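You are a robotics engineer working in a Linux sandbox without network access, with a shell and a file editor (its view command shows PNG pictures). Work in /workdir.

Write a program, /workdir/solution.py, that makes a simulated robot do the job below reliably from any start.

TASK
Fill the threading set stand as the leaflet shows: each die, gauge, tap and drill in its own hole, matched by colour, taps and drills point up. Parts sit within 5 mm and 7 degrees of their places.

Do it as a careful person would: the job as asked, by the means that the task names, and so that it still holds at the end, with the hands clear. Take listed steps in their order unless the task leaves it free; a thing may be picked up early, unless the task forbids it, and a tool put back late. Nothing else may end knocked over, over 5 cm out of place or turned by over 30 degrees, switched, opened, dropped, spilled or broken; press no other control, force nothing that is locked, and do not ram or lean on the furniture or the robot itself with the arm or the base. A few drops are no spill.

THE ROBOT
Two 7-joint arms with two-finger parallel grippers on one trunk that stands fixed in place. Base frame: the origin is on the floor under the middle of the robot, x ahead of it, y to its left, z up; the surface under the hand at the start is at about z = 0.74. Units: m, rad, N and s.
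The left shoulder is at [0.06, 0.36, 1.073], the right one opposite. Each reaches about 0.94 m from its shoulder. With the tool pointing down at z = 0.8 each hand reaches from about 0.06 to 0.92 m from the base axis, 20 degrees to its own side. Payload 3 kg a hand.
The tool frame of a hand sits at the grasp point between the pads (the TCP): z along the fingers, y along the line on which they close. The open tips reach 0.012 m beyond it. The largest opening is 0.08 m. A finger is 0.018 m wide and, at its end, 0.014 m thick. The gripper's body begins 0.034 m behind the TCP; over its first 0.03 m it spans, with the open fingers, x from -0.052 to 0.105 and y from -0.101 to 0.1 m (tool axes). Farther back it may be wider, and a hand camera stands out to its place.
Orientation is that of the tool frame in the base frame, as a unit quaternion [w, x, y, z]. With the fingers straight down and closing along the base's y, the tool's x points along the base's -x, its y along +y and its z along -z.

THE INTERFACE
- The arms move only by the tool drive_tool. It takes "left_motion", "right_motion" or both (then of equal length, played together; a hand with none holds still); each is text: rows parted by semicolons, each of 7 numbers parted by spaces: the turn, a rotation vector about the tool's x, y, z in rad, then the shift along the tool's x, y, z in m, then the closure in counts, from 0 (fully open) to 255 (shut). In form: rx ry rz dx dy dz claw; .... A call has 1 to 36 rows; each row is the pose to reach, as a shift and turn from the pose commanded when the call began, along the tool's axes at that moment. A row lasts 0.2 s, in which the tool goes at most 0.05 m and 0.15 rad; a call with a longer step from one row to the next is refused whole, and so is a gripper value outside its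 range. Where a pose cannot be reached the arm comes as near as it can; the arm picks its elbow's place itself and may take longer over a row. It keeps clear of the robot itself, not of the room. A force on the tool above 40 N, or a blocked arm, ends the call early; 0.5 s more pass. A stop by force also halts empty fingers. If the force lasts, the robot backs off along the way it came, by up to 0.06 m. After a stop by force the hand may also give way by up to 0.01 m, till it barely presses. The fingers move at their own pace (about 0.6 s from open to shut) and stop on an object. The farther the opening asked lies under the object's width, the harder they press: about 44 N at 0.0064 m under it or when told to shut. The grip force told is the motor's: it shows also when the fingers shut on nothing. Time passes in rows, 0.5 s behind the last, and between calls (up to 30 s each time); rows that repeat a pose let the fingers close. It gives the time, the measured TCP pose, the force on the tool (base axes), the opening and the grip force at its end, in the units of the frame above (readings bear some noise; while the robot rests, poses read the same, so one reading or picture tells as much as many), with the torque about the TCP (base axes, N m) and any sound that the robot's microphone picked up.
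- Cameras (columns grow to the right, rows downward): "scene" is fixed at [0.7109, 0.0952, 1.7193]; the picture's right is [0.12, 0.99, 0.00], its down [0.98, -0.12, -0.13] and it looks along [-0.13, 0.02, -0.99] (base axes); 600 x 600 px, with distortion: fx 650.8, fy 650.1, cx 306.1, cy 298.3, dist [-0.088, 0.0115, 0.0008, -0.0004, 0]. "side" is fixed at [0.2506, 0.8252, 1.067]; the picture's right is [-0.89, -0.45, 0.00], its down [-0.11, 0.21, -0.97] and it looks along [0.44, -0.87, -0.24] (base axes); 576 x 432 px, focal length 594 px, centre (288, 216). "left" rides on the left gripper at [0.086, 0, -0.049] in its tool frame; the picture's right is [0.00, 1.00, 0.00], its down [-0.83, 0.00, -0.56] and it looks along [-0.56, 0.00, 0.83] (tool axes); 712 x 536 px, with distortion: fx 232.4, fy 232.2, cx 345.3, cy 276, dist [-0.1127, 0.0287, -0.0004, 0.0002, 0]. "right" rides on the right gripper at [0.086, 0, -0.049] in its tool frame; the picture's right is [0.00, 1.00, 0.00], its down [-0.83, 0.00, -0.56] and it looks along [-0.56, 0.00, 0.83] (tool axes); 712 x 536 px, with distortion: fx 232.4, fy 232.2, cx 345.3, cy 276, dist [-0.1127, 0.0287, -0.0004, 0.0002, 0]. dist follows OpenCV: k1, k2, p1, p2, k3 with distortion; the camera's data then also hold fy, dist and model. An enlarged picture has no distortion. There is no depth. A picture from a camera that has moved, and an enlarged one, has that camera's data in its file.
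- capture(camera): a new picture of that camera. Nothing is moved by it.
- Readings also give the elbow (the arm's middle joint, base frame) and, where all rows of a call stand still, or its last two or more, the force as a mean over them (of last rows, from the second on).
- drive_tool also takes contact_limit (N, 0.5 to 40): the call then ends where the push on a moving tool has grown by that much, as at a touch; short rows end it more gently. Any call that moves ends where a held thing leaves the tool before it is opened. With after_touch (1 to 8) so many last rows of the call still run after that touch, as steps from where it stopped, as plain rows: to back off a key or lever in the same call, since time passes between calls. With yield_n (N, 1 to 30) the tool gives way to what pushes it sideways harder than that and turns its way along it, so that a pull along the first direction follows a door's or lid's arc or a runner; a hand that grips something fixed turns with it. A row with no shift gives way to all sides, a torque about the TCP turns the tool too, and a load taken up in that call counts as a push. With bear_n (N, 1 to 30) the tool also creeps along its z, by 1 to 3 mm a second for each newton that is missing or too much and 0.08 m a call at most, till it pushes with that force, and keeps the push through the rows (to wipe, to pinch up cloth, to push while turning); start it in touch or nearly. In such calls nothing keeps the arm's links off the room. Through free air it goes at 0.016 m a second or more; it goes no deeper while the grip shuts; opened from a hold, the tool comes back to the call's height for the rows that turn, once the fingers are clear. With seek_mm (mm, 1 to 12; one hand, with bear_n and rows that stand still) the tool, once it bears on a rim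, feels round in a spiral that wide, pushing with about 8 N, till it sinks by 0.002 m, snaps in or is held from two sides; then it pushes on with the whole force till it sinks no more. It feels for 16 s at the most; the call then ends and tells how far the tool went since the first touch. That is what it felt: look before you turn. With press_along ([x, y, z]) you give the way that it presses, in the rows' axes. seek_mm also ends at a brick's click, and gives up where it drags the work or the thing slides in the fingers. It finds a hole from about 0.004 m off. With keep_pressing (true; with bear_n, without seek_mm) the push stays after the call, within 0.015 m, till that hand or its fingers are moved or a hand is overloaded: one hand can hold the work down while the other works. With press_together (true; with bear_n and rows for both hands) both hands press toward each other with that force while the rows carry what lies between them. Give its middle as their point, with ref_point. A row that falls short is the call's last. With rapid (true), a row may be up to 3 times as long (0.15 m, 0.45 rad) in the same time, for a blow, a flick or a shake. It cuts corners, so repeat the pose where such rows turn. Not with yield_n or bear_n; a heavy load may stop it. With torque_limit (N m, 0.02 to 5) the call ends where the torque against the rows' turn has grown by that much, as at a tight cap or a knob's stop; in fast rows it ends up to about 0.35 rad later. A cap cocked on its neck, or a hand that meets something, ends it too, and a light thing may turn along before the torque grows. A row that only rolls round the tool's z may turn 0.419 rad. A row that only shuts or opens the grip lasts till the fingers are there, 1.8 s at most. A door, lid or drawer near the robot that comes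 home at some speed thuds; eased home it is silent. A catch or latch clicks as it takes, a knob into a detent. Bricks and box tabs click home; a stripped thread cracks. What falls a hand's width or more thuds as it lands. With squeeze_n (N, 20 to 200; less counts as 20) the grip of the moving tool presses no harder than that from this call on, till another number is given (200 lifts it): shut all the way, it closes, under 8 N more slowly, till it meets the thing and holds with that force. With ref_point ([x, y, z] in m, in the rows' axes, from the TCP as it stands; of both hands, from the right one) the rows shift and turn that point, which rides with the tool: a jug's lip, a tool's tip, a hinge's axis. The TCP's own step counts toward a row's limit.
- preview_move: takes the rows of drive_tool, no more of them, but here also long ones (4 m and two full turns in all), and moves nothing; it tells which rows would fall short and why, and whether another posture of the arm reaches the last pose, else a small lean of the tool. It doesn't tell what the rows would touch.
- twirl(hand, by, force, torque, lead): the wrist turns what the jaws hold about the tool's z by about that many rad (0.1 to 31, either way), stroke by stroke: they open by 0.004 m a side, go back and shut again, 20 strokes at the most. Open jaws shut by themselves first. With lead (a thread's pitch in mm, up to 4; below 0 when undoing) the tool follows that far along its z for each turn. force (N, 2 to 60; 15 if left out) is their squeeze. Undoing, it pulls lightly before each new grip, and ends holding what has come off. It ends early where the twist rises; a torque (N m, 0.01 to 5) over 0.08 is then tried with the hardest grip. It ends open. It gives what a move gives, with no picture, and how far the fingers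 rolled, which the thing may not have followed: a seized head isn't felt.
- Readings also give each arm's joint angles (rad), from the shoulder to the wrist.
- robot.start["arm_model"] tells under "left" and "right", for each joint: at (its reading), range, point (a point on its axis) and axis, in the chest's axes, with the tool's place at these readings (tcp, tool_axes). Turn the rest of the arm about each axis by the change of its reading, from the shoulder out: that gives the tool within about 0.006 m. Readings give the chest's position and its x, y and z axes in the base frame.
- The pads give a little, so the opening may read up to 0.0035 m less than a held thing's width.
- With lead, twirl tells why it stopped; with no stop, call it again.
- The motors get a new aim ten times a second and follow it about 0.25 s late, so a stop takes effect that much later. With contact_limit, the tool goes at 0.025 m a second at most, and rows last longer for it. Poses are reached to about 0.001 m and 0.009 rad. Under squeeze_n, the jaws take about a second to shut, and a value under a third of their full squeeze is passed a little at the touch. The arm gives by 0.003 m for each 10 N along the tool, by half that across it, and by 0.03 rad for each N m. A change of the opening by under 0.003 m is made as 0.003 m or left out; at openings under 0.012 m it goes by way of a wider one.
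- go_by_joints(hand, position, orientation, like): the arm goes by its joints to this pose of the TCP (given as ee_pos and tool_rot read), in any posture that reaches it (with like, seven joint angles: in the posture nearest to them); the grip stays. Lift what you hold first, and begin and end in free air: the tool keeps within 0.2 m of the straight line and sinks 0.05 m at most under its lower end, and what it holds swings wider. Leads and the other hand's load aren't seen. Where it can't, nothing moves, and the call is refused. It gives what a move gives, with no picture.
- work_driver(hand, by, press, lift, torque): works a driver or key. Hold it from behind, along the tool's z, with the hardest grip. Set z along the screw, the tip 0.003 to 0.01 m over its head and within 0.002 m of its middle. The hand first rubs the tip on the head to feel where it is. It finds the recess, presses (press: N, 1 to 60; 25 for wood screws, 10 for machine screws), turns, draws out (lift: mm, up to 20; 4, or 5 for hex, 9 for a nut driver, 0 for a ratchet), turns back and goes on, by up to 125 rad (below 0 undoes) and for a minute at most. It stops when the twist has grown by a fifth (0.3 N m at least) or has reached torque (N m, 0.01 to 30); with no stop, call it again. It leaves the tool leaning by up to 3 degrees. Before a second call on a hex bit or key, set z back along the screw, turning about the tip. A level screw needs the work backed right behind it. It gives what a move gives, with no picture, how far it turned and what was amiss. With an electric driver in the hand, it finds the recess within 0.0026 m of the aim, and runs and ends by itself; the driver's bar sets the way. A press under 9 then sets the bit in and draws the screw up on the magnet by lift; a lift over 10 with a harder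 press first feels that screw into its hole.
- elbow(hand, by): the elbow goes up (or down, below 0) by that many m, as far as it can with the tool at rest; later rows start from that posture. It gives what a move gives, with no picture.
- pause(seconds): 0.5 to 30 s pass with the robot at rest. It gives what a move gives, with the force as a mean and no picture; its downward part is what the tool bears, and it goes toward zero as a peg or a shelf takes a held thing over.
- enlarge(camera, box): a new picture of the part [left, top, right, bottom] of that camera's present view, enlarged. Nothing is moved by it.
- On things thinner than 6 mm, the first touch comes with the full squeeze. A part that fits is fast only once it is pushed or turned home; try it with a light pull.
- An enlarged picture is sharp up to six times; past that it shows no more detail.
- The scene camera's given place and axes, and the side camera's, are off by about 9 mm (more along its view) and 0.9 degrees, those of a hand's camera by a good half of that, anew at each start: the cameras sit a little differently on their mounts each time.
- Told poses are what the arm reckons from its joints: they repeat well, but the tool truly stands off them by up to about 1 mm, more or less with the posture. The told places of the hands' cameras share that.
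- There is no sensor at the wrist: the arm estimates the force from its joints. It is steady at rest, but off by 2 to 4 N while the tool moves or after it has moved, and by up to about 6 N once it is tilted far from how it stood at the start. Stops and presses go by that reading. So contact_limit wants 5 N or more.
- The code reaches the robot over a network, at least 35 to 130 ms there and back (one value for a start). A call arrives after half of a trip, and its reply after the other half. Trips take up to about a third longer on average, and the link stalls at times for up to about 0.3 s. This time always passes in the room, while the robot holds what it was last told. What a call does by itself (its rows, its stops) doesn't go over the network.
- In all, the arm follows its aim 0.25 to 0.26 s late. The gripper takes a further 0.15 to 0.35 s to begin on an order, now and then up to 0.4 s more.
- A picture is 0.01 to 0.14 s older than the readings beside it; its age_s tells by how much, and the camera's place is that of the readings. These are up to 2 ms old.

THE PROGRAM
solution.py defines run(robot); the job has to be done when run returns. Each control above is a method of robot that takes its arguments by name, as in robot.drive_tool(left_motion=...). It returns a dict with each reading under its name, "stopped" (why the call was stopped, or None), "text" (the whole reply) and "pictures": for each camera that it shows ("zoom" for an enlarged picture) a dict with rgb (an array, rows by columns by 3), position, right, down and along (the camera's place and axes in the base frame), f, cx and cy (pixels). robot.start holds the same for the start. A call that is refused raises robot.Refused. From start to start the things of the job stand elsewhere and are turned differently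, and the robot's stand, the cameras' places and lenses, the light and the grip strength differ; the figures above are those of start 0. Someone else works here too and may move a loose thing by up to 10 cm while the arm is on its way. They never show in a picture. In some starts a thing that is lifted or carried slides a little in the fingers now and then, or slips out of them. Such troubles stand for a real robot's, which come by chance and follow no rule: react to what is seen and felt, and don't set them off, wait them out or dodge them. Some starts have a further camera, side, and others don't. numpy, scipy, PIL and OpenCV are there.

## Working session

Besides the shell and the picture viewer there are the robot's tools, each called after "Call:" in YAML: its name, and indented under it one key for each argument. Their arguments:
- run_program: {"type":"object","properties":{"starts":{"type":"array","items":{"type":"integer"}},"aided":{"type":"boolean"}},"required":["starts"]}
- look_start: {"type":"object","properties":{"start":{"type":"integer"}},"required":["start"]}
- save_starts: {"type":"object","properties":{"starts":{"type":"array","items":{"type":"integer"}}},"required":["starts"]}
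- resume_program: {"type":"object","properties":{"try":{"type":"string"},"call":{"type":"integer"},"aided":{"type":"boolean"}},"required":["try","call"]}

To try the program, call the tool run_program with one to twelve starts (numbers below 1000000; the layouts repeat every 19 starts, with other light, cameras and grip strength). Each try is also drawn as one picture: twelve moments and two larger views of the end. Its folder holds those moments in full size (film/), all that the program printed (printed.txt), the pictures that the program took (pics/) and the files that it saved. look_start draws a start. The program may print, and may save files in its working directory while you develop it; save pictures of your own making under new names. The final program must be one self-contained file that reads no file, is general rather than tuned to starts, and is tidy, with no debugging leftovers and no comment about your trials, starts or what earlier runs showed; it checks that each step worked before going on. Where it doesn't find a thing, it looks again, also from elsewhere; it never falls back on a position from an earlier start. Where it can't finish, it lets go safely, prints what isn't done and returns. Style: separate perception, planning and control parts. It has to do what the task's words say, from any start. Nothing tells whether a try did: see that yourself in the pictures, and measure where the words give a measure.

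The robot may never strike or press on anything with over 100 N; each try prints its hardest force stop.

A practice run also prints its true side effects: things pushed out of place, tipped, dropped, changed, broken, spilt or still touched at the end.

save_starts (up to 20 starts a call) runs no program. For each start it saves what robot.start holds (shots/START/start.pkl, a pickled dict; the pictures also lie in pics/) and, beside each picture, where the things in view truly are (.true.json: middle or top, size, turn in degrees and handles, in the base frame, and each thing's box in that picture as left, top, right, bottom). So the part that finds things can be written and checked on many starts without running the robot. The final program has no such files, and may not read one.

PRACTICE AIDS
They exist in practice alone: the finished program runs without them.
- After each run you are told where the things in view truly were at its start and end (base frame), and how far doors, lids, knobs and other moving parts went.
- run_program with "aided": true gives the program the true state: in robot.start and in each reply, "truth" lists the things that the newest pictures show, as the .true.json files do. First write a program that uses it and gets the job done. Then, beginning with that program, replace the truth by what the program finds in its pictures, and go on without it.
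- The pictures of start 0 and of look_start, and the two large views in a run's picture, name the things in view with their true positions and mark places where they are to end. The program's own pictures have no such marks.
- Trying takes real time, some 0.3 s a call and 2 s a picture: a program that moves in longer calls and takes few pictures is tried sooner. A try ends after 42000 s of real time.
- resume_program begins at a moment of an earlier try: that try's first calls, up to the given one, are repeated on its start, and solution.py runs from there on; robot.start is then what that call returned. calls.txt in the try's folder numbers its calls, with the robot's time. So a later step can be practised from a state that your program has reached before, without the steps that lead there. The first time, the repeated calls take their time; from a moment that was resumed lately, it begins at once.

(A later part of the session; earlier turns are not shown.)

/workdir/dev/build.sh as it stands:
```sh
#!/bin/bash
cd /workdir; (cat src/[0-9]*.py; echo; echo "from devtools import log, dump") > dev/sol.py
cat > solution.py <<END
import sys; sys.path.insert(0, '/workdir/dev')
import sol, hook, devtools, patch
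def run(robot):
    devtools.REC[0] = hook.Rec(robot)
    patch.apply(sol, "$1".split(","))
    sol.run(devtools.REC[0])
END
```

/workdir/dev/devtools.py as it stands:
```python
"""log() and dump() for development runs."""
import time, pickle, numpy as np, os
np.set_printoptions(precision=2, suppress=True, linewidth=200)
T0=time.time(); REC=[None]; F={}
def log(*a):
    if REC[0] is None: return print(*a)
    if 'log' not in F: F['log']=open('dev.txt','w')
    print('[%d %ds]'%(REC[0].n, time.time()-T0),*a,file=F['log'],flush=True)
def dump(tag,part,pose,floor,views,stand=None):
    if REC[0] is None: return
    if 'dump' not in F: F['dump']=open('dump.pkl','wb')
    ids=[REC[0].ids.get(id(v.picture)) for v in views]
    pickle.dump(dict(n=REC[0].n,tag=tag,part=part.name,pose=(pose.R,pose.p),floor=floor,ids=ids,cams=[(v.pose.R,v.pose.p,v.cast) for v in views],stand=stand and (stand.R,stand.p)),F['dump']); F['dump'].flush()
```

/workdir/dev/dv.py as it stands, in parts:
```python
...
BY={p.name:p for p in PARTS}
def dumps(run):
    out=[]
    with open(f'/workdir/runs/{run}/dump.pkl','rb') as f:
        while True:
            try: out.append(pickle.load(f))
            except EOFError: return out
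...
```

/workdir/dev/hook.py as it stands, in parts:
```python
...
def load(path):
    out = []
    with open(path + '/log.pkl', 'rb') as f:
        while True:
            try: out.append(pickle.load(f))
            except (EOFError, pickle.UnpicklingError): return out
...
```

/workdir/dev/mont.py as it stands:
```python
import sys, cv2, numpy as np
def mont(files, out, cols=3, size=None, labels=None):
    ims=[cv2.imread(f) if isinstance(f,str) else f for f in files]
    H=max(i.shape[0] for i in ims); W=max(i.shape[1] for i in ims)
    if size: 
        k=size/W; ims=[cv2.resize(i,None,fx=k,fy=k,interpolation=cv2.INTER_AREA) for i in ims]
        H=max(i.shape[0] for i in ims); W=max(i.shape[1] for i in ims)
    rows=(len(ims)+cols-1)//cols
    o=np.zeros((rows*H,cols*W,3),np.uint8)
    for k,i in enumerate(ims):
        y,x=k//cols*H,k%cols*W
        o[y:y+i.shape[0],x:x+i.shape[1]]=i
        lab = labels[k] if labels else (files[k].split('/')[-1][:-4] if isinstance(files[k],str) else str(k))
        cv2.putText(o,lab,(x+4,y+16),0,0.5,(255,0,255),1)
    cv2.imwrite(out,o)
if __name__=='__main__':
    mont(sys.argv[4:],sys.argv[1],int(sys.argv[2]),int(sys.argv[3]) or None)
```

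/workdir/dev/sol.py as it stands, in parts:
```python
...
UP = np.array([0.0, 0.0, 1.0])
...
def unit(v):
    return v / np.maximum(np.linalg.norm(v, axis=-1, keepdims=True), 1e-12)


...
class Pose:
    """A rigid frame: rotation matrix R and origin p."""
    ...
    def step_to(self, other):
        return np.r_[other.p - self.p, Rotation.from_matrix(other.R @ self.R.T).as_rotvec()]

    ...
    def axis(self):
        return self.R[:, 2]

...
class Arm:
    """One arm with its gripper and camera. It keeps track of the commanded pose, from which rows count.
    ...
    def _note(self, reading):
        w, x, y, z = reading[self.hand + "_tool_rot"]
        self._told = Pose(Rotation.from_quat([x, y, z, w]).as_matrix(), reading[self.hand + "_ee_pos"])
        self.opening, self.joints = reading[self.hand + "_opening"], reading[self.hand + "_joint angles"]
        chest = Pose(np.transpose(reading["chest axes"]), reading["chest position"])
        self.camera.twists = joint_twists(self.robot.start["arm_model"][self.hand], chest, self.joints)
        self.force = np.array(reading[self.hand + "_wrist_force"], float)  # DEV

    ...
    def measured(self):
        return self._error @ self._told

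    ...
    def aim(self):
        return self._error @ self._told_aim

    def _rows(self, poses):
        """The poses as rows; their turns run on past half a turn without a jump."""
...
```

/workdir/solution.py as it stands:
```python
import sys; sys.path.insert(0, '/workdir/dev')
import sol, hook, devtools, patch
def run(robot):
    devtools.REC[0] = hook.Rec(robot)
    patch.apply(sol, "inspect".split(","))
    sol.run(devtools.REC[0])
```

```bash
cd /workdir/dev && python - <<'E'
import hook,re
L=hook.load('/workdir/runs/019_start30')
for n in range(640,663):
    if L[n][0] in('drive_tool','go_by_joints') and 'text' in L[n][2]:
        r=L[n][2]; h='left' if 'left_motion' in L[n][1] or L[n][1].get('hand')=='left' else 'right'
        print(n,L[n][0],h,str(L[n][1]).count(';')+1,r[h+'_ee_pos'],r[h+'_joint angles'],r[h+'_opening'],[l[:260] for l in r['text'].split('\n') if 'reach' in l or 'short' in l or 'stopp' in l])
E
grep -E "leg |ACROSS|sunk|TROUBLE|NO WAY|STOPPED|RINGS|follow|doubt|DOUBT|placed 0\.[0-6]|hover 0\.[0-6]|found|  at " ../runs/019_start22/dev.txt | cut -c1-140 | head -90
```

```text
640 drive_tool left 19 [0.8763, 0.1867, 0.9255] [-0.079, 0.915, 0.346, 1.295, 0.82, 0.517, -1.543] 0.0255 []
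643 drive_tool left 2 [0.8759, 0.1846, 0.9213] [-0.077, 0.922, 0.349, 1.295, 0.824, 0.508, -1.548] 0.0255 []
644 drive_tool left 11 [0.8762, 0.1852, 0.8807] [-0.084, 1.002, 0.37, 1.26, 0.833, 0.476, -1.599] 0.0255 []
645 drive_tool left 1 [0.8759, 0.1848, 0.8807] [-0.086, 1.002, 0.37, 1.26, 0.833, 0.48, -1.595] 0.0136 []
647 drive_tool left 5 [0.8759, 0.1854, 0.9103] [-0.084, 0.944, 0.36, 1.288, 0.819, 0.497, -1.559] 0.0136 []
648 drive_tool left 16 [0.4508, 0.0191, 1.0661] [2.157, 0.401, -1.206, 2.073, 2.417, -0.567, -1.52] 0.0136 []
649 drive_tool right 16 [0.4501, -0.1604, 1.0921] [0.606, -0.457, -0.339, 2.588, 0.803, 0.901, -1.777] 0.0177 []
653 drive_tool right 16 [0.3495, -0.5506, 1.0803] [-0.562, -0.649, -0.023, 2.656, -0.005, 1.127, -0.578] 0.0177 []
654 drive_tool left 13 [0.7247, -0.0724, 1.0182] [0.585, 0.93, 0.117, 0.806, 2.775, -0.576, -2.793] 0.0136 ['left hand out of reach, approached as far as the arm can: row 8 (row 8: joint 5, 6 at its end (1 is at the shoulder); short by 0.014 m and 0.017 rad)']
655 drive_tool left 5 [0.7232, -0.0716, 1.0285] [0.583, 0.908, 0.12, 0.824, 2.77, -0.574, -2.787] 0.0136 ['left hand out of reach, approached as far as the arm can: row 2 (row 2: joint 5, 6 at its end (1 is at the shoulder); short by 0.011 m and 0.0 rad)']
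656 drive_tool left 21 [0.7204, -0.0695, 1.0275] [0.583, 0.888, 0.119, 0.857, 2.77, -0.569, -2.784] 0.0136 ['left hand out of reach, approached as far as the arm can: row 1 (row 1: joint 5, 6 at its end (1 is at the shoulder); short by 0.019 m and 0.122 rad)']
657 drive_tool left 22 [0.7199, -0.0697, 0.9387] [0.602, 0.911, 0.122, 1.066, 2.52, -0.37, -2.501] 0.0136 []
658 drive_tool left 3 [0.7188, -0.0692, 0.9274] [0.62, 0.916, 0.096, 1.087, 2.513, -0.344, -2.473] 0.0136 []
659 drive_tool left 1 [0.719, -0.069, 0.927] [0.62, 0.918, 0.096, 1.087, 2.513, -0.344, -2.471] 0.0214 []
660 drive_tool left 4 [0.7202, -0.0691, 0.9758] [0.543, 0.89, 0.229, 1.021, 2.478, -0.456, -2.534] 0.0214 []
661 drive_tool left 21 [0.5542, 0.2081, 1.0232] [-0.255, 0.178, 0.649, 1.97, 2.861, -0.569, -2.845] 0.0214 ['left hand out of reach, approached as far as the arm can: row 9 (row 9: joint 5, 6 at its end (1 is at the shoulder); short by 0.019 m and 0.035 rad)']
662 go_by_joints left 1 [0.3495, 0.5499, 1.0801] [-0.567, -0.646, -0.012, 2.653, -0.007, 1.136, -0.574] 0.0214 []
[77 73s] found 0.92 0.85 0.92 0.92 0.98 0.82 0.96 0.85 0.75 0.72 0.79 0.75 0.82 0.66 0.71 0.81
[77 73s]   at green gauge [782.86 388.35 751.93] [-0.15  0.99 -0.  ] 0.0
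[80 89s] leg red die left 0.9 tilt 10 
[104 113s] sunk red die 4.5 [ 2.4 -1.   0.3]
[109 117s] leg green die left 1.4 tilt 20 
[132 144s] sunk green die 2.7 [-0.5 -0.7  0.2]
[137 147s] leg yellow die left 1.7 tilt 30 
[160 171s] sunk yellow die 0.9 [ 0.4 -0.7 -1.5]
[168 180s] sunk yellow die 0.5 [ 0.9 -0.9 -1.9]
[176 188s] sunk yellow die 0.7 [ 1.1 -1.7  0.7]
[181 192s] leg blue die left 1.5 tilt -20 
[185 198s] hover 0.0 [-9.5 -9.5  0.   0.   0.   0. ]
[185 198s] TROUBLE blue die it is not where it was seen
[262 255s] found 0.83* 0.90 0.88* 0.80* 0.98 0.82 0.95 0.88 0.76 0.76 0.77 0.73 0.83 0.64 0.69 0.80
[262 255s]   at blue die [645.02 337.43 766.28] [-0. -0.  1.] 0.766
[265 260s] leg blue die left 2.3 tilt -10 
[288 285s] sunk blue die 5.1 [ 0.6  0.3 -0.5]
[293 296s] leg green gauge left 8.7 tilt 38 VIA [0. 0. 1.]
[298 302s] leg green gauge left 6.6 tilt 38 
[302 306s] leg green gauge left 9.2 tilt 0 VIA [-0.71 -0.71  0.  ]
[310 318s] leg green gauge left 9.1 tilt 0 VIA [0.71 0.71 0.  ]
[325 335s] ACROSS 0.85 [   4.12    2.66    7.42   23.73  -18.37 -288.98]
[341 351s] leg green gauge left 1.4 tilt 45 
[346 356s] leg green gauge left 1.3 tilt 45 
[350 361s] leg green gauge left 6.6 tilt 0 VIA [-0. -1.  0.]
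[365 378s] ACROSS 0.86 [-1.75  0.75 -1.61  4.37 15.83  2.23]
[381 396s] leg green gauge left 1.2 tilt 45 
[396 416s] ACROSS 0.86 [ -0.91   0.88  -0.49  12.23   7.72 -19.42]
[415 438s] sunk green gauge -0.9 [ 1.5 -0.7 -1.4]
[425 448s] sunk green gauge 0.3 [ 2.  -1.1 -1.5]
[435 458s] sunk green gauge -0.4 [ 1.3 -3.1 -2. ]
[445 466s] sunk green gauge 0.2 [ 1.5 -1.1 -1.2]
[455 475s] sunk green gauge 0.2 [ 1.6 -0.8 -0.6]
[465 483s] sunk green gauge 0.5 [ 1.4 -2.8 -1.5]
[475 492s] sunk green gauge -0.5 [ 1.8 -1.9  0.5]
[485 500s] sunk green gauge 0.2 [-0.5 -1.6 -3.1]
[495 509s] sunk green gauge -0.3 [ 1.2 -1.4 -1.5]
[505 518s] sunk green gauge -0.1 [ 2.9 -2.2 -2.7]
[515 526s] sunk green gauge 0.5 [-0.9  0.2 -2.1]
[528 540s] TROUBLE green gauge it did not go into the hole
[605 596s] found 0.82* 0.87* 0.85* 0.79* 0.98 0.82 0.95 0.89 0.73 0.75 0.77 0.74 0.83 0.65 0.69 0.80
[608 601s] leg green gauge left 1.1 tilt 45 
[623 620s] ACROSS 0.86 [-1.23  0.63 -0.61  5.48  3.12 30.5 ]
[642 642s] sunk green gauge -2.3 [ 1.9 -1.8 -0.8]
[646 645s]   doubt (0.87 0.93 1.6) SLID DOUBT [-3.16  1.06  1.71 -1.34  7.93 10.3 ]
[652 655s] ACROSS 0.86 [-4.04  1.51 -0.44  7.69 25.44 31.85]
[671 677s] sunk green gauge 0.1 [ 0.7  0.6 -1.2]
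[681 686s] sunk green gauge 0.2 [ 3.  -1.5 -2.1]
[691 694s] sunk green gauge 0.2 [ 1.7  0.1 -3.2]
[701 703s] sunk green gauge 0.5 [ 1.9  0.6 -2.6]
[711 711s] sunk green gauge -0.0 [ 2.1 -1.2 -2.2]
[721 720s] sunk green gauge 0.3 [ 2.3 -1.7 -1.2]
[731 729s] sunk green gauge 0.1 [ 1.6 -1.5 -3.5]
[741 738s] sunk green gauge 0.7 [ 2.  -0.3 -0.6]
[751 746s] sunk green gauge -0.0 [ 1.9 -1.3 -0.9]
[761 755s] sunk green gauge -0.3 [ 1.8 -0.2 -1.4]
[771 764s] sunk green gauge 0.1 [ 1.6 -0.6 -1.3]
[784 778s] TROUBLE green gauge it did not go into the hole
[860 834s] found 0.84* 0.87* 0.86* 0.80* 0.99 0.82 0.95 0.89 0.75 0.74 0.76 0.75 0.81 0.65 0.70 0.79
[863 840s] leg green gauge left 1.1 tilt 45 
[867 845s] leg green gauge left 6.4 tilt 0 VIA [-0. -1.  0.]
[882 863s] ACROSS 0.85 [  -0.92    1.46    1.3    17.99   -1.98 -179.11]
[898 880s] leg green gauge left 1.2 tilt 45 
[902 884s] leg green gauge left 6.4 tilt 0 VIA [-0. -1.  0.]
[906 888s] leg green gauge left 2.9 tilt 45 
[910 893s] leg green gauge left 6.4 tilt 0 VIA [-0. -1.  0.]
[913 896s] TROUBLE green gauge it did not stay in one place
[987 951s] found 0.83* 0.87* 0.84* 0.79* 0.99 0.82 0.95 0.89 0.75 0.73 0.79 0.74 0.82 0.65 0.69 0.79
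[990 957s] leg green gauge left 1.1 tilt 45 
[994 962s] leg green gauge left 6.4 tilt 0 VIA [-0. -1.  0.]
[1009 981s] ACROSS 0.85 [-0.62  0.43 -0.52 10.75 10.   11.86]
[1025 1000s] leg green gauge left 1.2 tilt 45 
[1029 1003s] leg green gauge left 1.2 tilt 45 
[1033 1007s] leg green gauge left 6.4 tilt 0 VIA [-0. -1.  0.]
[1043 1017s] STOPPED left [   8.94   38.6   -86.67    7.26    0.94 -536.93] stopped in row 11 (left hand): the held thing left the tool; the
[1043 1017s] TROUBLE green gauge it is no longer in the fingers
[1118 1073s] found 0.83* 0.87* 0.86* 0.79* 0.99 0.82 0.96 - 0.75 0.76 0.78 0.75 0.81 0.64 0.69 0.81
[1118 1076s] found 0.83* 0.87* 0.86* 0.79* 0.99 0.82 0.96 - 0.75 0.76 0.78 0.75 0.81 0.64 0.69 0.81
[1175 1134s] found 0.83* 0.87* 0.86* 0.79* 0.99 0.82 0.96 - 0.75 0.76 0.78 0.75 0.81 0.64 0.69 0.81
[1261 1215s] found 0.83* 0.87* 0.86* 0.79* 0.99 0.82 0.96 0.64 0.75 0.76 0.78 0.75 0.81 0.64 0.69 0.81
[1261 1215s]   at green gauge [406.38  40.55 790.47] [-0.02 -0.72 -0.7 ] 0.0
[1264 1220s] leg yellow gauge left 0.7 tilt 10 
[1281 1244s] ACROSS 0.66 [-0.03  0.09 -0.18  3.97 -0.24 -9.43]
[1301 1268s] sunk yellow gauge 3.5 [ 2.2 -1.4 -0.6]
[1305 1271s]   doubt (0.99 0.99 1.5) SLID DOUBT [  1.84  -0.07  -2.22  -2.18 -12.09   4.15]
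[1312 1283s] ACROSS 0.67 [ -0.8    0.08  -0.25   1.51  22.93 -21.84]
[1332 1312s] sunk yellow gauge 19.2 [ 1.   0.5 -1.8]
[1337 1315s] leg red gauge left 1.3 tilt 0 
[1353 1336s] ACROSS 0.72 [-0.22 -0.18 -0.27 -1.84  8.81 -9.88]
[1372 1360s] sunk red gauge 19.6 [ 1.3 -1.1 -0.5]
```

```bash
cd /workdir/dev && grep -E "leg |sunk|TROUBLE|NO WAY|STOPPED|RINGS|follow|doubt|DOUBT|placed 0\.[0-6]|hover 0\.[0-6]|  at " ../runs/019_start22/dev.txt | cut -c1-140 | awk -F'[][ ]' '$2>1380' | head -70; grep -E "^\[(29[0-9]|3[0-9][0-9]|4[01][0-9]) " ../runs/019_start22/dev.txt | cut -c1-150; python dv.py 019_start22 384 389 396 413
```

```text
[1412 1411s] sunk blue gauge 19.4 [ 2.  -1.  -1.7]
[1419 1427s] leg yellow tap right 1.9 tilt -10 
[1453 1465s] sunk yellow tap 23.4 [-1.2  1.   0.4]
[1461 1473s] leg blue tap left 1.4 tilt -10 
[1495 1513s] sunk blue tap 22.3 [ 2.  -0.4 -0.1]
[1500 1518s] leg red tap left 0.8 tilt 0 
[1534 1557s] sunk red tap 22.5 [ 1.2  0.4 -1.6]
[1539 1562s] leg green tap left 1.0 tilt 10 
[1544 1567s] leg green tap left 0.9 tilt 10 
[1579 1609s] sunk green tap 22.9 [ 0.  -1.  -2.1]
[1586 1625s] leg red drill right 1.8 tilt -20 
[1589 1628s] hover 0.57 [-2.77  3.22  0.02  0.25  0.57 -0.  ]
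[1590 1629s] leg red drill right 1.8 tilt -20 
[1593 1630s] hover 0.56 [ 0.12  0.04  0.01  0.2   0.36 -0.  ]
[1624 1666s] sunk red drill 20.2 [-1.4  0.1  0.2]
[1628 1672s] placed 0.67 [ 0.02  0.08  0.01  2.62 -3.01]
[1629 1674s] leg blue drill right 0.9 tilt -10 
[1632 1676s] hover 0.53 [-2.96  3.34  0.03 -0.21 -0.17  0.  ]
[1633 1677s] leg blue drill right 0.9 tilt -10 
[1636 1679s] hover 0.52 [-0.29  0.    0.02 -0.13 -0.06  0.  ]
[1668 1715s] sunk blue drill 21.6 [-1.6  0.9  1.2]
[1675 1724s] leg green drill left 1.3 tilt -20 
[1685 1735s] STOPPED left [ 74.63  75.09 -36.4    4.32   3.27 -55.04] stopped in row 15 (left hand): the held thing left the tool; the comma
[1685 1735s] TROUBLE green drill it is no longer in the fingers
[1902 1936s]   at green drill [493.56  94.56 746.89] [0.85 0.52 0.03] 0.0
[1905 1943s] leg green drill left 6.3 tilt 0 VIA [ 0.71 -0.71  0.  ]
[1908 1946s] hover 0.64 [  0.98   0.94  -3.26 -12.1   20.2   -5.31]
[1908 1948s] NO WAY green drill
[1909 1949s] leg yellow drill left 1.1 tilt 21 
[1945 1997s] sunk yellow drill 22.5 [ 1.5 -1.6 -1.3]
[1949 2004s] placed 0.69 [-0.45  0.34  0.01  2.89  2.07]
[1949 2005s] NO WAY green drill
[2169 2214s] leg green drill left 6.3 tilt 0 VIA [ 0.71 -0.71  0.  ]
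[2172 2216s] hover 0.63 [  0.6    0.82  -2.56 -12.31  20.43   0.56]
[2179 2221s] TROUBLE green drill the fingers did not get hold of it
[2264 2299s]   at green drill [542.42 123.52 747.74] [-0.86 -0.51  0.  ] 0.0
[2264 2299s]   at green gauge [411.6  -70.18 750.92] [-0.09  1.   -0.01] 0.0
[2267 2304s] leg green drill left 2.0 tilt 30 
[2272 2308s] leg green drill left 2.0 tilt 30 
[2292 2335s] high (0.78 0.79 3.0) SLID DOUBT [  4.51  -0.26  -0.51  -1.7  -32.04   0.  ]
[2293 2338s] STOPPED left [ 131.47  108.22  -52.68  -12.45    7.05 -492.75] None
[2302 2356s] STOPPED left [  12.33  -17.95  100.35 -931.29   96.38 1321.54] None
[2303 2357s] STOPPED left [  -56.19   -92.72   208.53  -624.6  -1205.76  -824.66] None
[2306 2362s] TROUBLE green drill the arm was stopped on its way
[2308 2364s] STOPPED left [  65.97 -376.52  -94.2  -111.93 -319.53 -705.08] None
[2522 2558s]   at green drill [419.34  69.23 746.8 ] [ 0.54 -0.84  0.03] 0.0
[2525 2563s] leg green drill left 6.1 tilt 0 VIA [-0. -1.  0.]
[2554 2595s] NO WAY green drill
[2774 2800s] leg green drill left 1.0 tilt 45 
[2784 2814s] STOPPED left [  15.31   27.98  -93.97   -7.11    0.39 -595.12] stopped in row 11 (left hand): the held thing left the tool; the
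[2784 2814s] TROUBLE green drill it is no longer in the fingers
[3002 3042s]   at green drill [380.42 132.68 747.91] [ 0.69 -0.73 -0.01] 0.0
[3005 3048s] leg green drill left 2.6 tilt 38 
[3039 3095s] sunk green drill 21.9 [ 0.6 -2.3 -2.7]
[292 288s] placed 0.93 [  0.76  -0.46   0.01 -19.51 -12.15]
[293 296s] leg green gauge left 8.7 tilt 38 VIA [0. 0. 1.]
[297 301s] hover 0.92 [   0.     -0.27   -1.53   54.41 -208.69   -3.88]
[298 302s] leg green gauge left 6.6 tilt 38 
[301 304s] hover 0.91 [ -0.04   0.9   -2.84 -11.08 185.05   5.26]
[302 306s] leg green gauge left 9.2 tilt 0 VIA [-0.71 -0.71  0.  ]
[306 311s] hover 0.72 [ 1.2  -3.01  0.63  2.41 -1.84  3.12]
[310 318s] leg green gauge left 9.1 tilt 0 VIA [0.71 0.71 0.  ]
[313 321s] hover 0.8 [-0.06 -0.15 -0.53  3.4  -1.96  0.19]
[318 325s] grasp 0.0219 0.48 [  -1.42   -1.82   -5.44  -18.71  -21.1  -241.67]
[325 335s] ACROSS 0.85 [   4.12    2.66    7.42   23.73  -18.37 -288.98]
[330 343s] high (0.86 0.86 0.1) [ 0.06 -0.04  0.06  1.   -0.45 -6.  ]
[340 351s] placed 0.94 [  0.68  -0.65   0.11 359.54 375.94]
[341 351s] leg green gauge left 1.4 tilt 45 
[345 356s] hover 0.89 [  0.93   1.36  -0.65 172.43 155.25  -1.16]
[346 356s] leg green gauge left 1.3 tilt 45 
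[349 358s] hover 0.91 [  -0.24    0.06   -1.16 -162.1  -167.97   -2.36]
[350 361s] leg green gauge left 6.6 tilt 0 VIA [-0. -1.  0.]
[353 364s] hover 0.86 [ 1.06  1.11  1.37 -6.46 16.63  5.89]
[358 368s] grasp 0.0221 0.71 [  1.41  -0.1   -0.39 -20.38 -26.9  512.21]
[365 378s] ACROSS 0.86 [-1.75  0.75 -1.61  4.37 15.83  2.23]
[370 387s] high (0.73 0.74 0.1) [ 0.22 -0.43 -0.09 -7.48 -3.47 -7.38]
[380 396s] placed 0.88 [   0.25   -2.92    0.29    8.38 -521.4 ]
[381 396s] leg green gauge left 1.2 tilt 45 
[384 399s] hover 0.91 [  0.17   1.19  -1.5  -14.28   5.45  -0.88]
[389 404s] grasp 0.0224 0.9 [  0.02   0.03  -0.06 -12.58 -11.45 525.24]
[396 416s] ACROSS 0.86 [ -0.91   0.88  -0.49  12.23   7.72 -19.42]
[401 425s] high (0.92 0.92 0.3) [ 0.67 -0.37  0.07 -5.56 -8.17 -0.83]
[405 429s]   off [ -2.12   4.32 -13.74] lean [ 3.28 14.27] (0.92 0.92 0.4) 14 0.1 [ 0.81  0.19 -9.44]
[409 433s]   off [-0.03  0.09 -6.57] lean [ 1.08 -1.51] (0.94 0.94 0.3) 13 0.3 [ 0.74  0.09 -8.8 ]
[413 436s]   off [-0.2   0.01 -3.22] lean [ 0.83 -2.06] (0.93 0.93 0.4) 13 0.2 [ 0.76  0.06 -8.18]
[415 438s] sunk green gauge -0.9 [ 1.5 -0.7 -1.4]
[419 442s]   off [-0.18 -0.09 -5.65] lean [-0.55 -2.22] (0.94 0.94 0.3) 13 0.2 [ 0.7   0.14 -7.9 ]
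```

View /workdir/v/a.png

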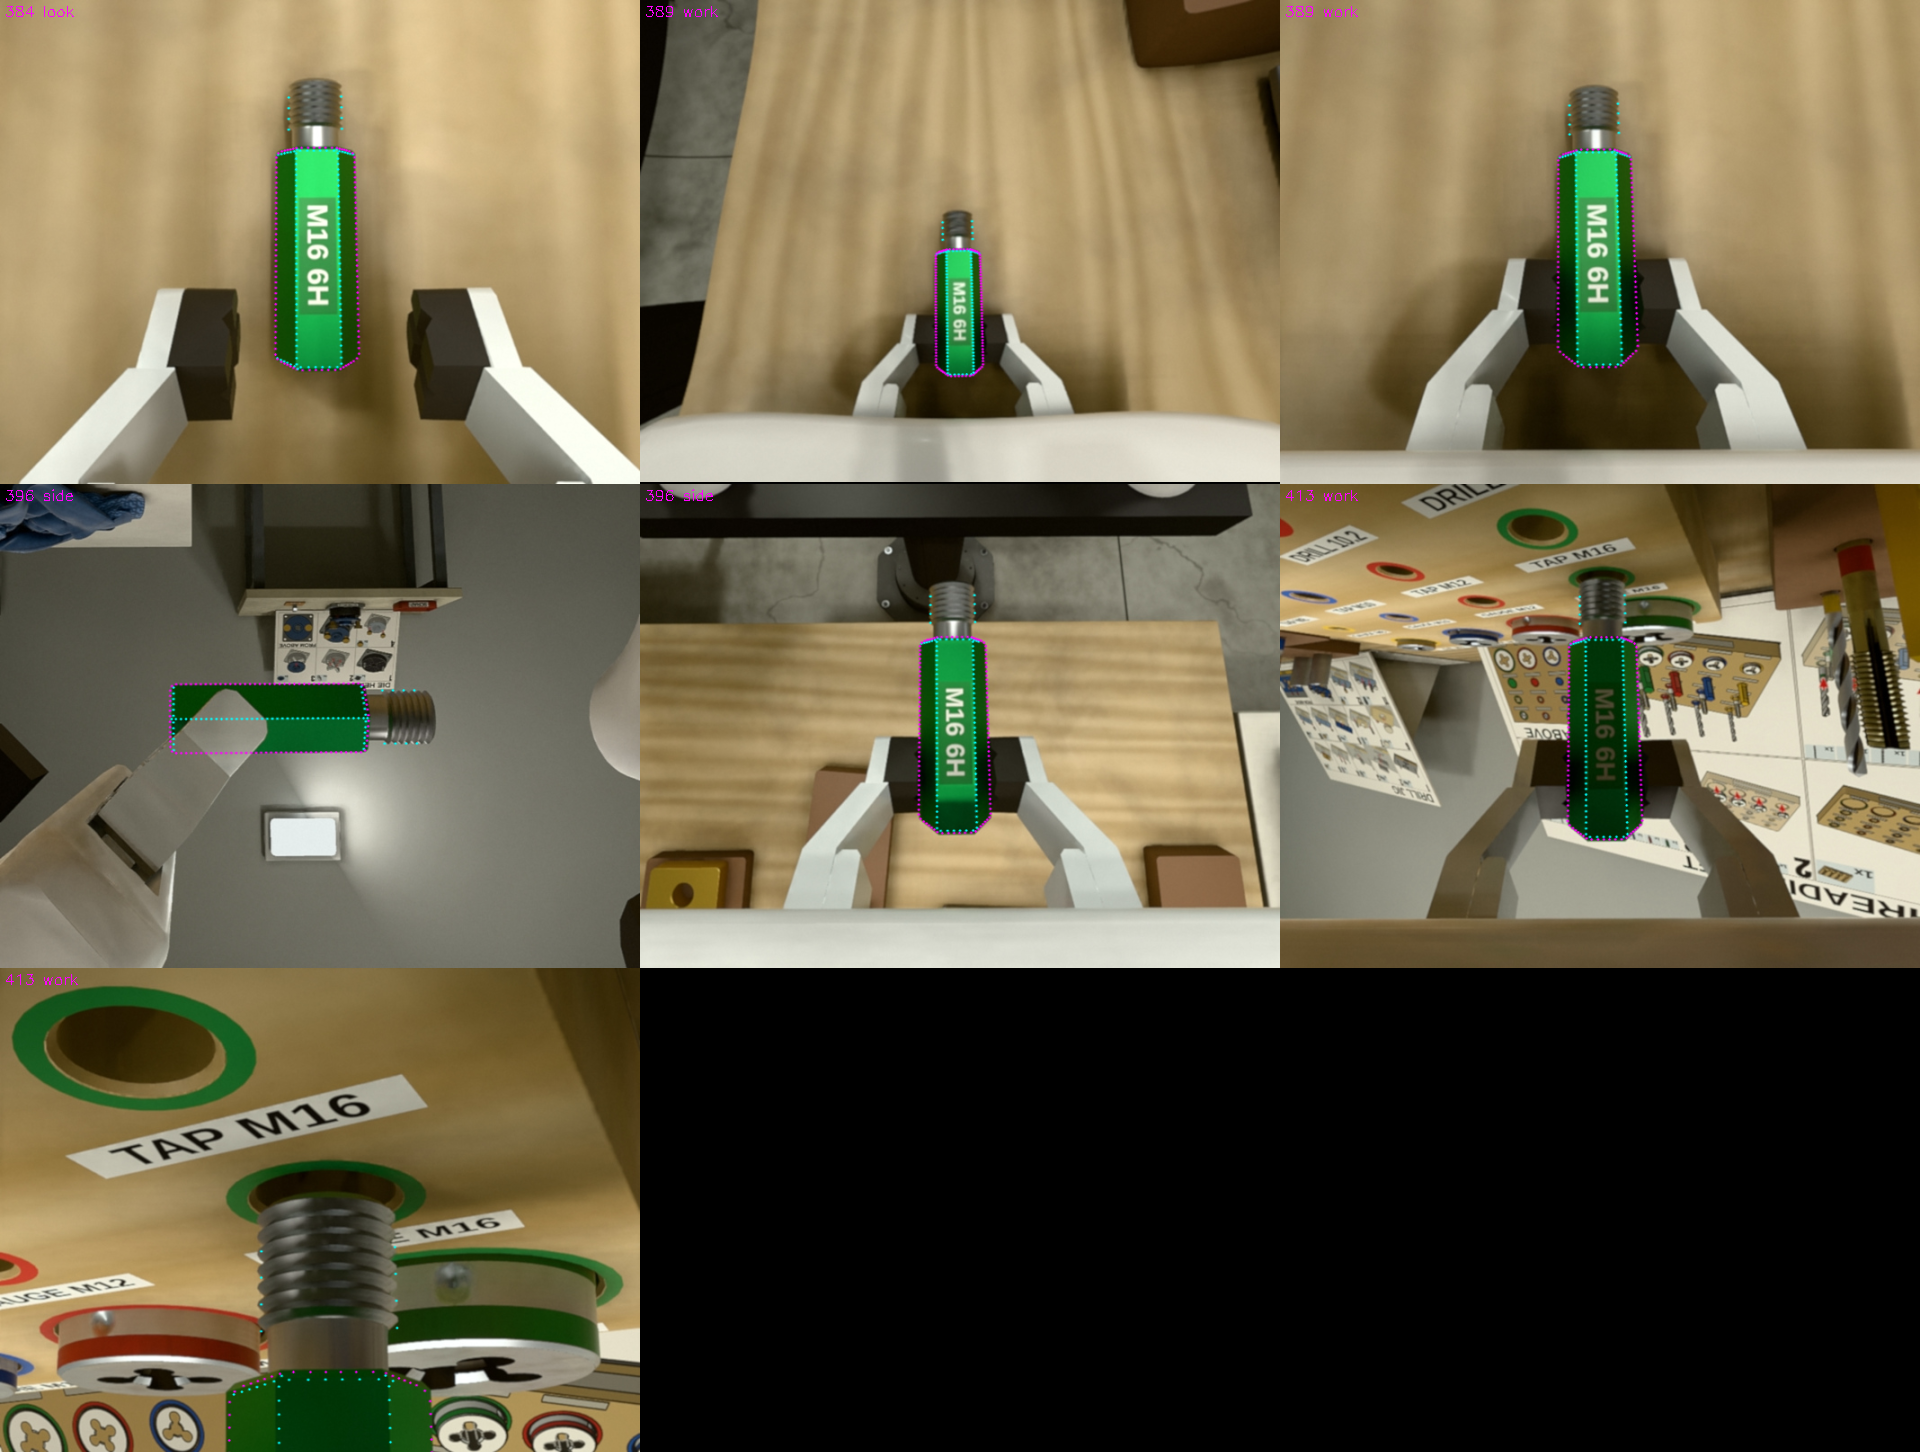

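```bash
cd /workdir/dev && cat > t42.py <<'E'
"""estimate - truth for dumps: t42.py RUN lo hi"""
from dv import *
import re
run=sys.argv[1]; lo,hi=int(sys.argv[2]),int(sys.argv[3]); L=hook.load('/workdir/runs/'+run)
def tr(n,part,mid):
    T=L[n][2].get('truth') or []
    c=[t for t in T if part.kind in t['name'].replace('bit','') and (part.kind=='gauge' or part.colour in t['name'])]
    if not c: return None
    return min(c,key=lambda t:np.linalg.norm(np.array(t.get('middle',t.get('centre')))-mid))
first=True
for d in dumps(run):
    if lo<=d['n']<=hi:
        part=BY[d['part']]; P=Pose(*d['pose']); mid=P(UP*part.length/2); t=tr(d['ids'][0],part,mid)
        if first and t: print(t); first=False
        if t:
            c=np.array(t.get('middle',t.get('centre'))); cam=Pose(*d['cams'][0][:2]); h=unit((mid-cam.p)*[1,1,0])
            e=(mid-c)*1000; s=[x for x in L[d['ids'][0]][2]['truth'] if 'stand' in x['name']]
            print(d['n'],d['tag'],part.name,'err',e,'away %.1f'%(e@h),'foot',P.p*1000,'axis',P.axis[:2],t.get('size'))
E
python t42.py 019_start22 384 470; python - <<'E'
import sys; sys.path.insert(0,'/workdir/dev')
import hook
L=hook.load('/workdir/runs/019_start22')
print([t for t in L[0][2]['truth'] if 'stand' in t['name']])
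E
grep -m2 mount ../runs/019_start22/dev.txt
```

```text
{'name': 'thread plug gauge', 'centre': [0.479, 0.114, 0.75], 'size': [0.023, 0.02, 0.078], 'yaw': 179.0, 'tilt': 90, 'foot_top_z': [0.74, 0.76]}
384 look green gauge err [ 0.83 -0.13 -1.13] away 0.8 foot [480.42 152.86 748.8 ] axis [-0.02 -1.  ] [0.023, 0.02, 0.078]
389 work green gauge err [ 1.16 -0.07 -0.6 ] away 1.0 foot [480.47 152.92 748.77] axis [-0.01 -1.  ] [0.023, 0.02, 0.078]
396 side green gauge err [0.23 0.67 0.46] away 0.6 foot [ 384.23   19.82 1065.42] axis [ 1. -0.] [0.023, 0.02, 0.078]
401 work green gauge err [1.93 0.3  0.45] away 1.6 foot [787.18 215.07 801.45] axis [-0.01  0.01] [0.023, 0.02, 0.078]
405 work green gauge err [1.5  0.09 0.83] away 1.3 foot [787.05 214.96 789.83] axis [-0.01  0.  ] [0.023, 0.02, 0.078]
409 work green gauge err [1.59 0.38 0.85] away 1.2 foot [785.53 219.34 782.85] axis [0. 0.] [0.023, 0.02, 0.078]
413 work green gauge err [1.82 0.41 0.41] away 1.4 foot [785.74 219.37 779.41] axis [0. 0.] [0.023, 0.02, 0.078]
419 work green gauge err [1.67 0.31 0.83] away 1.3 foot [785.58 219.33 781.83] axis [ 0. -0.] [0.023, 0.02, 0.078]
423 work green gauge err [1.32 0.29 0.91] away 1.0 foot [785.23 219.3  779.91] axis [ 0. -0.] [0.023, 0.02, 0.078]
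429 work green gauge err [2.05 0.43 0.51] away 1.6 foot [784.77 219.57 782.51] axis [ 0.01 -0.  ] [0.023, 0.02, 0.078]
433 work green gauge err [2.06 0.21 1.16] away 1.7 foot [784.78 219.36 780.16] axis [ 0.01 -0.  ] [0.023, 0.02, 0.078]
439 work green gauge err [ 1.88 -0.1   0.68] away 1.7 foot [784.61 220.06 782.68] axis [ 0.01 -0.  ] [0.023, 0.02, 0.078]
443 work green gauge err [ 1.41 -0.3   0.2 ] away 1.4 foot [786.12 218.86 779.2 ] axis [ 0.01 -0.  ] [0.023, 0.02, 0.078]
449 work green gauge err [ 1.9  -0.04  0.87] away 1.7 foot [785.59 219.11 781.87] axis [ 0.01 -0.  ] [0.023, 0.02, 0.078]
453 work green gauge err [ 2.07 -0.09  0.73] away 1.9 foot [785.73 219.11 779.73] axis [ 0.01 -0.01] [0.023, 0.02, 0.078]
459 work green gauge err [ 1.78 -0.01  0.56] away 1.6 foot [784.31 219.26 782.56] axis [ 0.01 -0.01] [0.023, 0.02, 0.078]
463 work green gauge err [2.12 0.46 0.96] away 1.7 foot [785.94 219.37 778.96] axis [0. 0.] [0.023, 0.02, 0.078]
469 work green gauge err [ 2.38 -0.3   0.9 ] away 2.3 foot [785.11 219.66 782.9 ] axis [0.01 0.  ] [0.023, 0.02, 0.078]
[{'name': 'threading set stand', 'centre': [0.779, 0.131, 0.758], 'size': [0.24, 0.18, 0.036], 'yaw': 87.0, 'tilt': 0, 'foot_top_z': [0.74, 0.776]}]
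[77 56s] mount left 4 [-3.12 -1.78 -7.11 -1.73  1.96  2.63] [-0.71 -0.5  -1.37 -0.11 -0.46  0.8  -0.05] 0.15 [779.36 132.19 776.6 ] 1.5183
[77 56s] mount right 4 [-6.54 -1.4   9.36 -1.02  3.21  7.88] [ 0.13  0.32  1.26 -1.53  0.73  0.49  0.38] 0.15 [779.36 132.19 776.6 ] 1.5183
```

```bash
cd /workdir && grep -l seek_mm dev/*.py src_c*/*.py runs/*/solution.py 2>/dev/null; grep -n -B3 -A8 seek_mm dev/e*.py | head -70; grep -h -i "seek\|spiral" runs/*/printed.txt runs/*/replies.txt 2>/dev/null | cut -c1-330 | head -20
```

```text
src_c3/5_control.py
```

```bash
cd /workdir && grep -n -B6 -A6 seek_mm src_c3/5_control.py; grep -n "seek" src_c3/6_task.py; ls runs; grep -l "seek" runs/*/calls.txt
```

```text
129-        begin = self.aim
130-        self._drive(way_between(self.hand, begin, begin.shifted(by), 4 * MM), contact_limit=limit)
131-        return np.linalg.norm(self.aim.p - begin.p)
132-
133-    def seek(self, width):
134-        """Bear down and feel round for a hole."""
135:        self.reading = self.robot.drive_tool(**self._rows([self.aim] * 2), bear_n=8, seek_mm=width / MM,
136-                                             press_along=(self.aim.R.T @ -UP).tolist())
137-        self.aim = self.measured
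138-
139-    def set_opening(self, width):
140-        self.claw = claw_for(width)
141-        self._drive([self.aim])
002_start3
004_start0
005_start0
006_start0
007_start0
008_start0
008_start11
008_start18
008_start27
008_start29
008_start3
008_start36
008_start4
009_start1
010_start5
011_start5
012_start5
013_start1
014_start1
015_start1
016_start1
017_start5
018_start11
018_start18
018_start3
019_start22
019_start30
```

```bash
cd /workdir && sed -n '412,417p' runs/019_start22/calls.txt | cut -c1-150; cat > solution.py <<'E'
import sys; sys.path.insert(0, '/workdir/dev')
from sol import *
def run(robot):
    arm=Arm(robot,'left'); arm.claw=255; p0=arm.measured.p.copy()
    down=(arm.aim.R.T@-UP).tolist()
    r=robot.drive_tool(**arm._rows([arm.aim]*2),bear_n=8,seek_mm=5,press_along=down)
    print([l for l in r['text'].split('\n') if not l.startswith(('right','chest'))]); print('stopped',r['stopped'],'t',r['time_s']-robot.start['time_s'])
    arm._note(r); print('moved',(arm.measured.p-p0)*1000, arm.aim.step_to(arm.measured)[3:])
    r=robot.drive_tool(left_motion='0 0 0 0 0 0 255;0 0 0 0 0 0 255'); arm._note(r); print('then',(arm.measured.p-p0)*1000,r['left_wrist_force'])
    r=robot.capture(camera='left'); print([t for t in r['truth'] if 'gauge' in t['name']])
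E
```

```text
412 420.5 s enlarge
413 420.7 s enlarge
414 422.1 s drive_tool
415 423.3 s drive_tool
416 424.5 s drive_tool
417 424.6 s capture
```

Call:
resume_program:
  try: "019_start22"
  call: 415
  aided: true

```text
start 22: the program ran to its end; ended at 432 s after 3 calls; force stops 0; side effects: set gauge is still touched; picture: runs/020_start22/film.png
truly, at the start (base frame, m): threading set stand middle [0.779, 0.131, 0.758], turned 87.0 degrees; yellow-banded round die middle [0.554, -0.094, 0.77], turned -95.0 degrees; thread plug gauge middle [0.767, 0.296, 0.779], turned -90.0 degrees; yellow-banded thread tap middle [0.725, -0.134, 0.78], turned -95.0 degrees; yellow-banded drill bit middle [0.883, 0.296, 0.798], turned -90.0 degrees; blue-banded round die middle [0.709, 0.322, 0.771], turned -90.0 degrees; thread plug gauge middle [0.667, -0.13, 0.781], turned -95.0 degrees; blue-banded thread tap middle [0.825, 0.348, 0.784], turned -90.0 degrees; blue-banded drill bit middle [0.787, -0.087, 0.802], turned -95.0 degrees; red-banded round die middle [0.651, 0.322, 0.773], turned -90.0 degrees; thread plug gauge middle [0.672, -0.078, 0.783], turned -95.0 degrees; red-banded thread tap middle [0.825, 0.296, 0.788], turned -90.0 degrees; red-banded drill bit middle [0.783, -0.139, 0.81], turned -95.0 degrees; green-banded round die middle [0.612, -0.099, 0.775], turned -95.0 degrees; thread plug gauge middle [0.777, 0.426, 0.75], turned 8.0 degrees; green-banded thread tap middle [0.729, -0.083, 0.795], turned -95.0 degrees
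truly, at the end (base frame, m): threading set stand middle [0.779, 0.131, 0.758], turned 87.0 degrees; yellow-banded round die middle [0.827, 0.042, 0.776], turned -162.0 degrees; thread plug gauge middle [0.767, 0.296, 0.779], turned -90.0 degrees; yellow-banded thread tap middle [0.725, -0.134, 0.78], turned -95.0 degrees; yellow-banded drill bit middle [0.883, 0.296, 0.798], turned -90.0 degrees; blue-banded round die middle [0.83, 0.1, 0.776], turned 125.0 degrees; thread plug gauge middle [0.667, -0.13, 0.781], turned -95.0 degrees; blue-banded thread tap middle [0.825, 0.348, 0.784], turned -90.0 degrees; blue-banded drill bit middle [0.787, -0.087, 0.802], turned -95.0 degrees; red-banded round die middle [0.832, 0.157, 0.778], turned 130.0 degrees; thread plug gauge middle [0.672, -0.078, 0.783], turned -95.0 degrees; red-banded thread tap middle [0.825, 0.296, 0.788], turned -90.0 degrees; red-banded drill bit middle [0.783, -0.139, 0.81], turned -95.0 degrees; green-banded round die middle [0.836, 0.215, 0.78], turned -65.0 degrees; thread plug gauge middle [0.786, 0.217, 0.795], turned -120.0 degrees; green-banded thread tap middle [0.729, -0.083, 0.795], turned -95.0 degrees
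['time_s: 430.4', 'left_ee_pos: [0.7825, 0.2193, 0.8206]', 'left_tool_rot: [0.372, 0.24, 0.891, -0.1]', 'left_wrist_force: [0.9, -2.2, -0.8]', 'left_mean force: [1.19, -0.94, 3.61]', 'left_wrist_torque: [0.3, -0.04, 0.07]', 'left_opening: 0.0224', 'left_gripper_force: 33.0', 'left_joint angles: [-0.318, 0.942, 0.522, 1.847, -0.159, -0.246, -0.497]', 'left_elbow: [0.3559, 0.4141, 1.201]', "left joints allow a turn about the tool's z of: [4.712, -4.538]", 'the left tool went since the first touch: [0.0023, -0.0017, -0.0198]', 'stopped in row 2 (left hand): it sank and bears again, or is held from two sides; the commanded pose is now the measured one']
stopped stopped in row 2 (left hand): it sank and bears again, or is held from two sides; the commanded pose is now the measured one t 7.099999999999966
moved [  1.9  -2.1 -19.7] [-0.01 -0.01 -0.  ]
then [  1.8  -2.1 -19.7] [0.8, -2.0, -1.1]
[{'name': 'thread plug gauge', 'centre': [0.767, 0.296, 0.779], 'size': [0.014, 0.012, 0.066], 'yaw': -90.0, 'tilt': 0, 'foot_top_z': [0.746, 0.812]}, {'name': 'thread plug gauge', 'centre': [0.667, -0.13, 0.781], 'size': [0.016, 0.014, 0.07], 'yaw': -95.0, 'tilt': 0, 'foot_top_z': [0.746, 0.816]}, {'name': 'thread plug gauge', 'centre': [0.672, -0.078, 0.783], 'size': [0.018, 0.016, 0.074], 'yaw': -95.0, 'tilt': 0, 'foot_top_z': [0.746, 0.82]}, {'name': 'thread plug gauge', 'centre': [0.786, 0.217, 0.795], 'size': [0.023, 0.02, 0.078], 'yaw': -120.0, 'tilt': 1, 'foot_top_z': [0.756, 0.834]}]
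```

```bash
cd /workdir/dev && bash build.sh && python t42.py 019_start22 1905 2300 | grep "green drill" | cut -c1-170; grep -E "^\[(17[0-9][0-9]|18[0-9][0-9]|190[0-9]|22[0-9][0-9]) .*found" ../runs/019_start22/dev.txt | cut -c1-120; python dv.py 019_start22 1908 2172 2271 2275
```

```text
[1759 1794s] found 0.83* 0.87* 0.83* 0.82* 0.94* 0.69* 0.87* - 0.66* 0.68* 0.66* 0.63* 0.84 0.63* 0.70* 0.76
[1759 1797s] found 0.83* 0.87* 0.83* 0.82* 0.94* 0.69* 0.87* - 0.66* 0.68* 0.66* 0.63* 0.84 0.63* 0.70* 0.76
[1816 1854s] found 0.83* 0.87* 0.83* 0.82* 0.94* 0.69* 0.87* - 0.66* 0.68* 0.66* 0.63* 0.84 0.63* 0.70* 0.76
[1902 1936s] found 0.83* 0.87* 0.83* 0.82* 0.94* 0.69* 0.87* 0.66 0.66* 0.68* 0.66* 0.63* 0.84 0.63* 0.70* 0.76
[2255 2281s] found 0.84* 0.87* 0.85* 0.81* 0.95* 0.67* 0.79* 0.63 0.64* 0.70* 0.71* 0.64* 0.63* 0.64* 0.71* 0.88
[2264 2299s] found 0.84* 0.87* 0.85* 0.81* 0.95* 0.67* 0.79* 0.93 0.64* 0.70* 0.71* 0.64* 0.63* 0.64* 0.71* 0.88
```

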